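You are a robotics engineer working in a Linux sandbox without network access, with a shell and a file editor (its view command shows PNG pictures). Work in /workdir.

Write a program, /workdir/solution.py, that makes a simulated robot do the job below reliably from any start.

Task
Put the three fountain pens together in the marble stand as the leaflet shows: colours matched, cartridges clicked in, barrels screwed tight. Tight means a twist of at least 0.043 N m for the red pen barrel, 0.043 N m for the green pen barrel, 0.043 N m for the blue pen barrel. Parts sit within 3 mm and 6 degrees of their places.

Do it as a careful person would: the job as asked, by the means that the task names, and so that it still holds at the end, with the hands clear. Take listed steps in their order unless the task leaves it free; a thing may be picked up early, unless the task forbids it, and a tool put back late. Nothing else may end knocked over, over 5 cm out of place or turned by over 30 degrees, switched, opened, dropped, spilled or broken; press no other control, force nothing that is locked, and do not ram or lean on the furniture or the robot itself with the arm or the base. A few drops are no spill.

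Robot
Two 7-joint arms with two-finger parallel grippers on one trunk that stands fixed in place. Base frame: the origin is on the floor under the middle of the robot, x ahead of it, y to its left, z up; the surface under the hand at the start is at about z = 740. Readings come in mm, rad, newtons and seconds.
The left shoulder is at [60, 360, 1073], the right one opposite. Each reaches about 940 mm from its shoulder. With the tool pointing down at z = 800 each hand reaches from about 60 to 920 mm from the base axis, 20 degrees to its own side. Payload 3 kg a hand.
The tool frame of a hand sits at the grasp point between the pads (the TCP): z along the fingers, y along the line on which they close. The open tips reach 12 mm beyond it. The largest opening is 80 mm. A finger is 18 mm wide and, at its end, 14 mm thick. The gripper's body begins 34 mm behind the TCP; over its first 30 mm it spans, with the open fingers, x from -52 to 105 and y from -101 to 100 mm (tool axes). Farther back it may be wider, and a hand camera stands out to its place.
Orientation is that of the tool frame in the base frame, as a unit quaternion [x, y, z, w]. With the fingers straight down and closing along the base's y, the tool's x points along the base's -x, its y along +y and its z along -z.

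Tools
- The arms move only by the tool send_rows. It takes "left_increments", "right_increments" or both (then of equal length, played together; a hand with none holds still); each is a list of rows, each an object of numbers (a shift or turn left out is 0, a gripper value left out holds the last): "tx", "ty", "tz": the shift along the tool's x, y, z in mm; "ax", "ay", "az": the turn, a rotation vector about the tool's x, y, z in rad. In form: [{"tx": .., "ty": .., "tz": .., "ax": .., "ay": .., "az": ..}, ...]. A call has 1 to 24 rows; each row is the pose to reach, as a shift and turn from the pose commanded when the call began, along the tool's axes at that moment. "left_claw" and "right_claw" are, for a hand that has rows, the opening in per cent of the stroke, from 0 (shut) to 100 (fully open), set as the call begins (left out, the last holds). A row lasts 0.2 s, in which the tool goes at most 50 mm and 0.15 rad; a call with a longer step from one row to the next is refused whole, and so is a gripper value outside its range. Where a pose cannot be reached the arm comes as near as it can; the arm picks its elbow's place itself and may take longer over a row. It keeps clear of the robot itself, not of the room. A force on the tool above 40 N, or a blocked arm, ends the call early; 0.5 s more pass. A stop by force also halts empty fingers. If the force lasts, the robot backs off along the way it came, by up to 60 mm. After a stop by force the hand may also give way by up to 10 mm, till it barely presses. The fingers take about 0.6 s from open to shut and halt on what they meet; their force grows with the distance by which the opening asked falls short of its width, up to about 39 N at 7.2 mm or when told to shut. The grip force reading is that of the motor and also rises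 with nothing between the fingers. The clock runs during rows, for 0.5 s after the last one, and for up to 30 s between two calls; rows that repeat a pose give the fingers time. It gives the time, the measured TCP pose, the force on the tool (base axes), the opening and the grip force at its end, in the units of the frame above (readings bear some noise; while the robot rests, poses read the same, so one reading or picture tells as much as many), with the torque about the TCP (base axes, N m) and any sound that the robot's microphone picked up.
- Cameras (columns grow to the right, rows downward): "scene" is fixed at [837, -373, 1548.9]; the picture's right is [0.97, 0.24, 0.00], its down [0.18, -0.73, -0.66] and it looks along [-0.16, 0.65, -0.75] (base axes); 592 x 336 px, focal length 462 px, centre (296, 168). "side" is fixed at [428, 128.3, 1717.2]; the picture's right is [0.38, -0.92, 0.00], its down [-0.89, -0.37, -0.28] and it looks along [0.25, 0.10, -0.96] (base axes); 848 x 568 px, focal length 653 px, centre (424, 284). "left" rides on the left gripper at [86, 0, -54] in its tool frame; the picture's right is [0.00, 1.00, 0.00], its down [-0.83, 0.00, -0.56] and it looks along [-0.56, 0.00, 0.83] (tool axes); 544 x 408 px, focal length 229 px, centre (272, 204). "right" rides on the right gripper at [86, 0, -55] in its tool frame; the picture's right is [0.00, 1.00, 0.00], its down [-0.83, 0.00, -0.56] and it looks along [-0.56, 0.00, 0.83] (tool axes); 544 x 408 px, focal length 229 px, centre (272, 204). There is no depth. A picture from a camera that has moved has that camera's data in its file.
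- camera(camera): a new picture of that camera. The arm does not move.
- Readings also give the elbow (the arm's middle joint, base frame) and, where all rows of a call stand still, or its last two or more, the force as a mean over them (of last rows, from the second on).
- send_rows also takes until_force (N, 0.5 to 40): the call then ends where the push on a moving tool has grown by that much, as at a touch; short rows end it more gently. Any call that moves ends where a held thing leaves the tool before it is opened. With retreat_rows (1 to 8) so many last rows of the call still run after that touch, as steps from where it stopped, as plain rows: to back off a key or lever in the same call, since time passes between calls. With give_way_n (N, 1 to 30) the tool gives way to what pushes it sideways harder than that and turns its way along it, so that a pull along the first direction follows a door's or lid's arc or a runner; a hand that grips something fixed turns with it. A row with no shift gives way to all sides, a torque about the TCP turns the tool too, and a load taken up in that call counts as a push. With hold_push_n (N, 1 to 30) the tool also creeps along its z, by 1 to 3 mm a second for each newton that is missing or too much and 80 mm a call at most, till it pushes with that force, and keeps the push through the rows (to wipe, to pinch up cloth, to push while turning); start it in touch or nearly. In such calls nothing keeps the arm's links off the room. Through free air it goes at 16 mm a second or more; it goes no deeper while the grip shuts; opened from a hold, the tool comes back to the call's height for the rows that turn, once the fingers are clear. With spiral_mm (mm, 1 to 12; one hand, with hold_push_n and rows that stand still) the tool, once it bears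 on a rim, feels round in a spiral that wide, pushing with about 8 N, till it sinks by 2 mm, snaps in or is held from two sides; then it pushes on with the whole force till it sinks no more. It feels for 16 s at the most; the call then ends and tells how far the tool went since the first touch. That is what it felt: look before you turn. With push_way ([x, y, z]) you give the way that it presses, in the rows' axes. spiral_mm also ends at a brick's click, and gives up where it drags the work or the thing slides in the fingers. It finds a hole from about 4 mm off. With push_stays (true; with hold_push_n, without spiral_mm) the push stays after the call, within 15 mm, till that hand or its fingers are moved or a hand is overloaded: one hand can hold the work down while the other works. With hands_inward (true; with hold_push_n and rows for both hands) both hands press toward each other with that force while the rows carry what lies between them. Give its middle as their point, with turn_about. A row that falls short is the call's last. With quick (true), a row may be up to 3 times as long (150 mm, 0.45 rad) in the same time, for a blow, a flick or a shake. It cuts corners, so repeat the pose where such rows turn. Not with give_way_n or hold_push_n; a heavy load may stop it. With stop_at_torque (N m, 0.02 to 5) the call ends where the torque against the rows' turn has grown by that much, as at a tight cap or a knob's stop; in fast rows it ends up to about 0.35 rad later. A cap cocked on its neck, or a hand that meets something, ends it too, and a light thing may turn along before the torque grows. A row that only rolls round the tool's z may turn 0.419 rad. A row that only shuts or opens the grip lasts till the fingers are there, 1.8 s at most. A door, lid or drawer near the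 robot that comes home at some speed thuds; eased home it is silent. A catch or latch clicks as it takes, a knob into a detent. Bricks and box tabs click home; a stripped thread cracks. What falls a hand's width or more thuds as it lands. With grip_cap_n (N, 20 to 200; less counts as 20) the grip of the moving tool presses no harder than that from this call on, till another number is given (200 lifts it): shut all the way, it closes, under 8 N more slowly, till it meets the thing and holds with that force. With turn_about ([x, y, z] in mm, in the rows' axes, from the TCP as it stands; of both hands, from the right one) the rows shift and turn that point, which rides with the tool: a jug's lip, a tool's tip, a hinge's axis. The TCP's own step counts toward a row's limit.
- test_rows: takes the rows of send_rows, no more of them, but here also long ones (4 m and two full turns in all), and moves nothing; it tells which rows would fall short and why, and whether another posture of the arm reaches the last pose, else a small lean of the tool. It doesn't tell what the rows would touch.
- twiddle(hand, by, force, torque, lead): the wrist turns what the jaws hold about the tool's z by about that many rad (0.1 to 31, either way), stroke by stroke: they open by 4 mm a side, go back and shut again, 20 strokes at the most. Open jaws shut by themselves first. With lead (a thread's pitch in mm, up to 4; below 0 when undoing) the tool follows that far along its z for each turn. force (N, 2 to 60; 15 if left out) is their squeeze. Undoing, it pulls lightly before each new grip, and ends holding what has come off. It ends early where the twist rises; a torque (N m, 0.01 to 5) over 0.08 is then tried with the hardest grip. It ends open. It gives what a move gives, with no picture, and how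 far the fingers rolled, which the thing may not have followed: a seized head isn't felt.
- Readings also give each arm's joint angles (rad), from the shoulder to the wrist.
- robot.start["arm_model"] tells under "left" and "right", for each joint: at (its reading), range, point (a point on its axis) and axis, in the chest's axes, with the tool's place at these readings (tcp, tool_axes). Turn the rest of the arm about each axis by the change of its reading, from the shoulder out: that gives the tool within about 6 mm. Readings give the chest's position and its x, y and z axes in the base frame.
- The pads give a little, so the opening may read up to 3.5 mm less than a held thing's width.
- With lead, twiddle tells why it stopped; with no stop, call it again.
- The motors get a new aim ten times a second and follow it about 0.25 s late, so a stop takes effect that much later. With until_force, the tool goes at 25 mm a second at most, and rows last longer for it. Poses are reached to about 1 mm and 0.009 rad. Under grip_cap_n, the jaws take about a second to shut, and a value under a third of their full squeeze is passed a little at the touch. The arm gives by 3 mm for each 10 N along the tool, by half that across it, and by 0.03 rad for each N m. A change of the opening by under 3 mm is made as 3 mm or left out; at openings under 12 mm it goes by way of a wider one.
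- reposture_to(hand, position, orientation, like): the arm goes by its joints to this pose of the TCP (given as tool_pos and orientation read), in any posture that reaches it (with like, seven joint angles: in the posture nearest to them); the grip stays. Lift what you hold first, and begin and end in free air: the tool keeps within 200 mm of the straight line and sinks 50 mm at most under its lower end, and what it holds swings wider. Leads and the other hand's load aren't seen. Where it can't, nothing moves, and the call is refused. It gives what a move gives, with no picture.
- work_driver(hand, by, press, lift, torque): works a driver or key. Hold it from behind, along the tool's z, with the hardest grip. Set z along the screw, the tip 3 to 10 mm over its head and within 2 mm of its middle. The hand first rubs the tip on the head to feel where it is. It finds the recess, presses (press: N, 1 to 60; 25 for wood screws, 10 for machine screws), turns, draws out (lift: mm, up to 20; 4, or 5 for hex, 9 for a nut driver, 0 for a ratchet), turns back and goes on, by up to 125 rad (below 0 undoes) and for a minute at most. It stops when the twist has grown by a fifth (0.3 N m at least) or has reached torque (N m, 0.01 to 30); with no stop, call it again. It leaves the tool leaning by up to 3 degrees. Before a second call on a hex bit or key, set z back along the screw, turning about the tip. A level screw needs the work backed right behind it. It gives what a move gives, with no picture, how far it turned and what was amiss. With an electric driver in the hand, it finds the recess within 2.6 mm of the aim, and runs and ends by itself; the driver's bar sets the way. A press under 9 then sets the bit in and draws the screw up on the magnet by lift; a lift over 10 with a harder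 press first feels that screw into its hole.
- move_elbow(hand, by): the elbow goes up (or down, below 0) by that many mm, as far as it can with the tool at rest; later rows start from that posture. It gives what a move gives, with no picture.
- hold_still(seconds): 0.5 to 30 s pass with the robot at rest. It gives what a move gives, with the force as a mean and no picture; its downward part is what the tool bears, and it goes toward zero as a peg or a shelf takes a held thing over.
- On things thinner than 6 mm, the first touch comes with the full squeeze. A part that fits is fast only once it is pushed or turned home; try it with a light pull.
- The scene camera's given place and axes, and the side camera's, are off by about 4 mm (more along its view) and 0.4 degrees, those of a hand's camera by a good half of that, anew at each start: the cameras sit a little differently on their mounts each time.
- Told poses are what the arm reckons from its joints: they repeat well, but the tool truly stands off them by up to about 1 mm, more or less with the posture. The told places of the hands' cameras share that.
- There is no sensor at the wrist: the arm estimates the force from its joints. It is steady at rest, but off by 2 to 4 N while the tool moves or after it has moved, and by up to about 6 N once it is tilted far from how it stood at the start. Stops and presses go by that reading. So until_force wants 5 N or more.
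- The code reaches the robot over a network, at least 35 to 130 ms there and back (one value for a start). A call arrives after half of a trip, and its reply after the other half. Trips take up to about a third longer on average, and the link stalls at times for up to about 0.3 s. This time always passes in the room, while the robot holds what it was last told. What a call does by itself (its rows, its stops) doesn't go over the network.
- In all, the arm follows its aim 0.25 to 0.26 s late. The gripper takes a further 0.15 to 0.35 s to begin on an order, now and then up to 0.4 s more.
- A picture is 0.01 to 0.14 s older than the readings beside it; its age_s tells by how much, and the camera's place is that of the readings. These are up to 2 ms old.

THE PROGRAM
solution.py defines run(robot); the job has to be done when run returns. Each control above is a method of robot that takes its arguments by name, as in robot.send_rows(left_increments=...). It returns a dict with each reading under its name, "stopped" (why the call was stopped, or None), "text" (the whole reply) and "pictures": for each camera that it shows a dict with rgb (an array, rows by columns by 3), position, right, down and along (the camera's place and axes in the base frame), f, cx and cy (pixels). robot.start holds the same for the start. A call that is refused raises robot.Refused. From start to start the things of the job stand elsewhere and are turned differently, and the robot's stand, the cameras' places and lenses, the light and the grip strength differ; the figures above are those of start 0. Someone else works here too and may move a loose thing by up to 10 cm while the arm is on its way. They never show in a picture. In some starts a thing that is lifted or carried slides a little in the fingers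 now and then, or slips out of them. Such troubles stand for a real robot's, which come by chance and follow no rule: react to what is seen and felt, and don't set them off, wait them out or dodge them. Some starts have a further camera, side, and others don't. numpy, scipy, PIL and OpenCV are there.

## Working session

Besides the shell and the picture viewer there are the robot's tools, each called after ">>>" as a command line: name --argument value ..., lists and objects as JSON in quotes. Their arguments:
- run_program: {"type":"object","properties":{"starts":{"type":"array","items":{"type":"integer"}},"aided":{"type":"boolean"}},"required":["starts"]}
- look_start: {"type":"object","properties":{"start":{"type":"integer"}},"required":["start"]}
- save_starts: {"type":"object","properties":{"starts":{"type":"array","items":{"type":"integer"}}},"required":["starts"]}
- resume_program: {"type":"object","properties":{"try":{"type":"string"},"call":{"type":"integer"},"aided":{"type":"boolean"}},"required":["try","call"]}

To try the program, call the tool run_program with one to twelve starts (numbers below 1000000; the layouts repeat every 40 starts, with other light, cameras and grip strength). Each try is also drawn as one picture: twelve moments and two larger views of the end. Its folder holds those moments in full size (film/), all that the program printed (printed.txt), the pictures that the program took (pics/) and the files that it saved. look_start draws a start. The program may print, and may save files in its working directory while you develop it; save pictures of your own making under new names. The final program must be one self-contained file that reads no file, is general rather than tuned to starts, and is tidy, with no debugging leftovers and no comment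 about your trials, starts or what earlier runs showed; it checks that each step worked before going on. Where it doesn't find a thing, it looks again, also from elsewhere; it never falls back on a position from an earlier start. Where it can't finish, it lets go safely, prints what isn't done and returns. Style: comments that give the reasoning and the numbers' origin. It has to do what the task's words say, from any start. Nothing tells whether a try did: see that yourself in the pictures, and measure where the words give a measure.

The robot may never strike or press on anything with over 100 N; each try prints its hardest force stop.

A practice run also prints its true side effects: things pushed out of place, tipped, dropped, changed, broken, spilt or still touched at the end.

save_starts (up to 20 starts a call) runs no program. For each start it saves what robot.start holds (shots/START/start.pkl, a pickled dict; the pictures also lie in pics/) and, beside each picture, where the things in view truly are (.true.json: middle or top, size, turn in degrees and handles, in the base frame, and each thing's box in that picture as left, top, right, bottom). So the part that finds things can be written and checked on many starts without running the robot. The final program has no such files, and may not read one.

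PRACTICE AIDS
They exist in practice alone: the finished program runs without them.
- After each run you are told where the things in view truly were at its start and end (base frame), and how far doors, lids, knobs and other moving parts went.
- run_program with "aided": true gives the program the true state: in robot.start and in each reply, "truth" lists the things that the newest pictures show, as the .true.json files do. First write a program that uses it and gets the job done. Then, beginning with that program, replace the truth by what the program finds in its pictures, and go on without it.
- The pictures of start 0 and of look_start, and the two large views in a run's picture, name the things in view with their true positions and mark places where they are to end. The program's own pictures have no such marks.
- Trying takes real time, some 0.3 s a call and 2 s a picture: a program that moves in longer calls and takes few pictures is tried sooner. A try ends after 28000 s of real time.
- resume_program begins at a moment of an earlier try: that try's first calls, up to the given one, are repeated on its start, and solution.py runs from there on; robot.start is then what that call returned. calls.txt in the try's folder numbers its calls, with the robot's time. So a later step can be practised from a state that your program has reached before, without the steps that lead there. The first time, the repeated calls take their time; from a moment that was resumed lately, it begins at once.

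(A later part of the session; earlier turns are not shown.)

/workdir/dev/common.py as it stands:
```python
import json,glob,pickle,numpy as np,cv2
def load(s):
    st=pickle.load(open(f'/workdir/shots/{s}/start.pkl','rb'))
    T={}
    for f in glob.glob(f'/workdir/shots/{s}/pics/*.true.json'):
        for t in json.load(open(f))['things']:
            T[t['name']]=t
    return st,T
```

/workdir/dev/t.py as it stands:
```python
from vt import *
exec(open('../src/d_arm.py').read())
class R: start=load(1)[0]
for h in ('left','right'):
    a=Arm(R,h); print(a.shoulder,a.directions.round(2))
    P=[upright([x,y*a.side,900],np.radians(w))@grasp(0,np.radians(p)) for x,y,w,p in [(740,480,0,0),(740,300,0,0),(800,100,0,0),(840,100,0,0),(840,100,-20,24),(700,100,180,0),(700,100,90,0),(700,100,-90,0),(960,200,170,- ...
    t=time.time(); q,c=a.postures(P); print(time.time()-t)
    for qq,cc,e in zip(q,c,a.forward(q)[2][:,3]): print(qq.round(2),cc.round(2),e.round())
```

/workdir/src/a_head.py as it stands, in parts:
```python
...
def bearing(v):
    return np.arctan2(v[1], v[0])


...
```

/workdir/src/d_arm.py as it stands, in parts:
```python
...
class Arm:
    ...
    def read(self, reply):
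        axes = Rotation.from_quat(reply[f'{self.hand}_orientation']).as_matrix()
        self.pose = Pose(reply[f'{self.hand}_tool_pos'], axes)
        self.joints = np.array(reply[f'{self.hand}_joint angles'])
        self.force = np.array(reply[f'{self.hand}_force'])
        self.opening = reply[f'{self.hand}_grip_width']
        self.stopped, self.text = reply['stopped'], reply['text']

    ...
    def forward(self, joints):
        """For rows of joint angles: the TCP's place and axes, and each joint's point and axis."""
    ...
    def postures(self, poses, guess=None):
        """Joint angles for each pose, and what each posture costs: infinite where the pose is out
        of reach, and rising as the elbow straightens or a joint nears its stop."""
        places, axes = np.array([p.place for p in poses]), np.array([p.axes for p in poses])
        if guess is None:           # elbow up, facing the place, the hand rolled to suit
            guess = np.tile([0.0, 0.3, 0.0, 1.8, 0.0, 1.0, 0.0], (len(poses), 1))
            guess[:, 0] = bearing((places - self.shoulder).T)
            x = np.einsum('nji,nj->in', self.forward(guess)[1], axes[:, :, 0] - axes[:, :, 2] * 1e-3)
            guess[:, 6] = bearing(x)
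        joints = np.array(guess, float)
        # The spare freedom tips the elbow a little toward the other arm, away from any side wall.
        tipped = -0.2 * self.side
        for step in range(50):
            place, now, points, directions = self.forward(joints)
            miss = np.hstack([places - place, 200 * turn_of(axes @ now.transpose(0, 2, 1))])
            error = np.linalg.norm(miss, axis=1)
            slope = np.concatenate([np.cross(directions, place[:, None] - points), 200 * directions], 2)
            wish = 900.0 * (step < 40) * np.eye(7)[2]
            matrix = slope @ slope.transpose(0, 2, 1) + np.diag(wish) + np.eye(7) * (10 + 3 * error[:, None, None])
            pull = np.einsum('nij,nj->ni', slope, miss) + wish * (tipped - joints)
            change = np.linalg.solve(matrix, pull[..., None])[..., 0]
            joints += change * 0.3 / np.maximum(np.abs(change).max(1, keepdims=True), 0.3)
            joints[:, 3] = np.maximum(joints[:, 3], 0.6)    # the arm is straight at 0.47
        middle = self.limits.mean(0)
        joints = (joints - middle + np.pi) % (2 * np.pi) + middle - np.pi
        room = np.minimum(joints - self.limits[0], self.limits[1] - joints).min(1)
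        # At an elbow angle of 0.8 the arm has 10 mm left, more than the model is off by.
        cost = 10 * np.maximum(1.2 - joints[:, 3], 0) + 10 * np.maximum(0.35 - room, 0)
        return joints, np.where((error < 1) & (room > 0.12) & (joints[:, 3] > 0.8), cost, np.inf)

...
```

```bash
cd /workdir; python3 - <<'E'
s=open('/workdir/src/d_arm.py').read()
def rep(a,b):
    global s
    assert s.count(a)==1,a
    s=s.replace(a,b)
rep('''            guess[:, 0] = bearing((places - self.shoulder).T)
            x = np.einsum('nji,nj->in', self.forward(guess)[1], axes[:, :, 0] - axes[:, :, 2] * 1e-3)
            guess[:, 6] = bearing(x)
''','''            guess[:, 0] = bearing((places - self.shoulder).T) * self.directions[0, 2]
            rest = Rotation.from_matrix(self.forward(guess)[1].transpose(0, 2, 1) @ axes).as_quat()
            guess[:, 6] = 2 * np.arctan2(rest[:, 2], rest[:, 3]) * np.sign(self.directions[6] @ self.tool.axis)
''')
rep('''        # The spare freedom tips the elbow a little toward the other arm, away from any side wall.
        tipped = -0.2 * self.side
''','''        # The spare freedom tips the elbow a little toward the other arm, away from any side wall.
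        # The arms' joints count as mirror images, so one angle of the third joint suits both.
        tipped = -0.2
''')
open('/workdir/src/d_arm.py','w').write(s)
E
cd dev; sed -i 's/(360,290,0,0)/(400,290,0,0)/' t.py; python3 t.py | grep -v '^ \['; python3 - <<'E'
from common import *
for s in range(40):
    st,T=load(s)
    print(s,np.round(st['left_tool_pos']),np.round(st['right_tool_pos']),T.get('shop door lever',{}).get('handles'),T.get('shop door lever',{}).get('pivot'))
E
```

```text
[  60.144  359.876 1073.1  ] [[ 0.    0.   -1.  ]
0.017142534255981445
[-0.01  0.63 -0.2   1.62  0.15  0.91 -0.26] 0.0 [ 311.  378. 1282.]
[ 0.26  0.6  -0.2   1.66  0.15  0.89  0.  ] 0.0 [ 302.  313. 1288.]
[ 0.45  1.   -0.2   0.96  0.18  1.19  0.27] 2.36 [ 346.  241. 1176.]
[ 0.37  1.24 -0.16  0.6   0.15  1.42  0.29] inf [ 368.  255. 1097.]
[ 0.47  0.89 -0.2   1.31  0.28  0.55 -0.18] 0.0 [ 332.  240. 1209.]
[ 0.55  0.63 -0.2   1.62  0.15  0.91 -2.84] 0.0 [ 282.  242. 1282.]
[ 0.55  0.63 -0.2   1.62  0.15  0.91  1.87] 1.44 [ 282.  242. 1282.]
[ 0.55  0.63 -0.2   1.62  0.15  0.91 -1.27] 0.0 [ 282.  242. 1282.]
[ 0.29  1.26 -0.2   0.84  0.4   0.23 -3.35] 4.11 [ 377.  282. 1094.]
[ 0.29  1.26 -0.2   0.84  0.4   0.23 -0.21] 3.6 [ 377.  282. 1094.]
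[ 0.37  0.69 -0.2   1.94  1.82  1.57 -2.61] 0.0 [ 311.  280. 1266.]
[ 0.37  0.69 -0.2   1.94  1.82  1.57  0.53] 0.0 [ 311.  280. 1266.]
[ 0.38 -0.28 -0.2   2.89 -0.11  0.53  0.28] 1.98 [  57.  379. 1399.]
[  59.856 -360.124 1073.1  ] [[ 0.    0.    1.  ]
0.016358137130737305
[-0.01  0.63 -0.2   1.62  0.15  0.91 -0.26] 0.0 [ 311. -378. 1282.]
[ 0.26  0.6  -0.2   1.66  0.15  0.89  0.  ] 0.0 [ 302. -313. 1287.]
[ 0.45  1.   -0.2   0.96  0.18  1.2   0.27] 2.4 [ 346. -241. 1176.]
[ 0.37  1.25 -0.16  0.6   0.15  1.42  0.3 ] inf [ 368. -255. 1097.]
[ 0.49  0.94 -0.2   1.19 -0.18  0.72  0.86] 0.13 [ 334. -232. 1195.]
[ 0.55  0.63 -0.2   1.62  0.15  0.91 -2.84] 0.0 [ 282. -242. 1282.]
[ 0.55  0.63 -0.2   1.62  0.15  0.91 -1.27] 0.0 [ 282. -242. 1281.]
[ 0.55  0.63 -0.2   1.62  0.15  0.91  1.87] 1.44 [ 282. -242. 1281.]
[ 0.27  1.27 -0.2   0.77 -0.42  0.37 -2.35] inf [ 378. -289. 1090.]
[ 0.27  1.27 -0.2   0.76 -0.42  0.37  0.79] inf [ 378. -289. 1089.]
[ 0.37  0.69 -0.2   1.94  1.82  1.57 -2.61] 0.0 [ 311. -280. 1266.]
[ 0.37  0.69 -0.2   1.94  1.82  1.57  0.53] 0.0 [ 311. -280. 1266.]
[ 0.38 -0.28 -0.2   2.88 -0.11  0.53  0.28] 1.97 [  57. -379. 1399.]
0 [ 467.  273. 1073.] [ 620. -170. 1080.] [[358.0, 494.0, 1022.0]] [428.0, 552.0, 1020.0]
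1 [ 494.  318. 1050.] [ 664. -173. 1035.] [[358.0, 494.0, 1022.0]] [428.0, 552.0, 1020.0]
2 [ 413.  328. 1081.] [ 430. -559.  988.] [[358.0, 494.0, 1022.0]] [428.0, 552.0, 1020.0]
3 [ 400.  440. 1064.] [ 663.  -23. 1066.] [[358.0, 544.0, 1022.0]] [428.0, 602.0, 1020.0]
4 [ 442.  514. 1011.] [484. -38. 992.] [[358.0, 594.0, 1022.0]] [428.0, 652.0, 1020.0]
5 [ 467.  334. 1049.] [534. -88. 994.] [[358.0, 494.0, 1022.0]] [428.0, 552.0, 1020.0]
6 [ 528.  378. 1015.] [ 591. -104. 1005.] [[358.0, 494.0, 1022.0]] [428.0, 552.0, 1020.0]
7 [ 622.  146. 1057.] [ 422. -304.  989.] [[815.0, 308.0, 1022.0]] [905.0, 300.0, 1020.0]
8 [ 458.  330. 1009.] [ 648. -199. 1061.] [[358.0, 494.0, 1022.0]] [428.0, 552.0, 1020.0]
9 [ 661.   34. 1055.] [ 397. -344. 1028.] [[744.0, 238.0, 1022.0]] [834.0, 229.0, 1020.0]
10 [ 460.  302. 1002.] [ 409.  -37. 1065.] None None
11 [ 578.  365. 1034.] [ 420. -575.  988.] [[358.0, 544.0, 1022.0]] [428.0, 602.0, 1020.0]
12 [ 544.  410. 1090.] [ 512. -114. 1086.] [[358.0, 494.0, 1022.0]] [428.0, 552.0, 1020.0]
13 [ 517.  320. 1069.] [ 525.  -91. 1026.] [[358.0, 494.0, 1022.0]] [428.0, 552.0, 1020.0]
14 [ 363.  381. 1026.] [ 407.  -56. 1086.] [[358.0, 544.0, 1022.0]] [428.0, 602.0, 1020.0]
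15 [ 440.  420. 1015.] [ 531.   22. 1013.] [[358.0, 594.0, 1022.0]] [428.0, 652.0, 1020.0]
16 [ 449.  342. 1040.] [ 516. -122. 1075.] [[358.0, 494.0, 1022.0]] [428.0, 552.0, 1020.0]
17 [ 554.  394. 1011.] [ 508. -106. 1090.] [[358.0, 494.0, 1022.0]] [428.0, 552.0, 1020.0]
18 [439. 296. 992.] [ 513. -125. 1019.] [[358.0, 494.0, 1022.0]] [428.0, 552.0, 1020.0]
19 [ 513.  378. 1066.] [ 639. -178. 1088.] [[358.0, 494.0, 1022.0]] [428.0, 552.0, 1020.0]
20 [536. 414. 991.] [ 479.  -74. 1032.] [[358.0, 594.0, 1022.0]] [428.0, 652.0, 1020.0]
21 [ 527.  350. 1001.] [ 538. -119. 1033.] [[358.0, 544.0, 1022.0]] [428.0, 602.0, 1020.0]
22 [ 471.  408. 1092.] [ 576. -137. 1033.] [[358.0, 494.0, 1022.0]] [428.0, 552.0, 1020.0]
23 [ 409.  -36. 1061.] [ 342. -428. 1043.] None None
24 [582. 312. 998.] [ 621. -179. 1038.] [[358.0, 494.0, 1022.0]] [428.0, 552.0, 1020.0]
25 [ 460.  458. 1014.] [ 485.    3. 1086.] [[358.0, 544.0, 1022.0]] [428.0, 602.0, 1020.0]
26 [ 418.  334. 1009.] [ 569.  -41. 1065.] [[358.0, 594.0, 1022.0]] [428.0, 652.0, 1020.0]
27 [ 568.  390. 1018.] [ 630. -177. 1011.] None None
28 [ 591.  308. 1060.] [ 622. -160.  997.] None None
29 [ 560.  277. 1005.] [ 627. -108. 1042.] [[358.0, 494.0, 1022.0]] [428.0, 552.0, 1020.0]
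30 [ 624.  315. 1021.] [ 636. -238. 1072.] [[358.0, 494.0, 1022.0]] [428.0, 552.0, 1020.0]
31 [ 518.  423. 1092.] [ 479.  -75. 1005.] [[358.0, 594.0, 1022.0]] [428.0, 652.0, 1020.0]
32 [ 473.  363. 1027.] [ 559.  -29. 1018.] [[358.0, 544.0, 1022.0]] [428.0, 602.0, 1020.0]
33 [ 434.  304. 1051.] [ 626. -184. 1070.] [[358.0, 494.0, 1022.0]] [428.0, 552.0, 1020.0]
34 [ 527.  305. 1077.] [ 674. -162. 1083.] [[358.0, 494.0, 1022.0]] [428.0, 552.0, 1020.0]
35 [ 551.   18. 1043.] [ 443. -488. 1078.] [[673.0, 167.0, 1022.0]] [764.0, 158.0, 1020.0]
36 [ 435.  384. 1030.] [4.850e+02 1.000e+00 1.078e+03] [[358.0, 594.0, 1022.0]] [428.0, 652.0, 1020.0]
37 [ 526.  384. 1005.] [479. -75. 995.] [[358.0, 494.0, 1022.0]] [428.0, 552.0, 1020.0]
38 [ 456.  377. 1038.] [480. -71. 992.] [[358.0, 494.0, 1022.0]] [428.0, 552.0, 1020.0]
39 [571. 286. 989.] [ 616. -200. 1090.] [[358.0, 494.0, 1022.0]] [428.0, 552.0, 1020.0]
```

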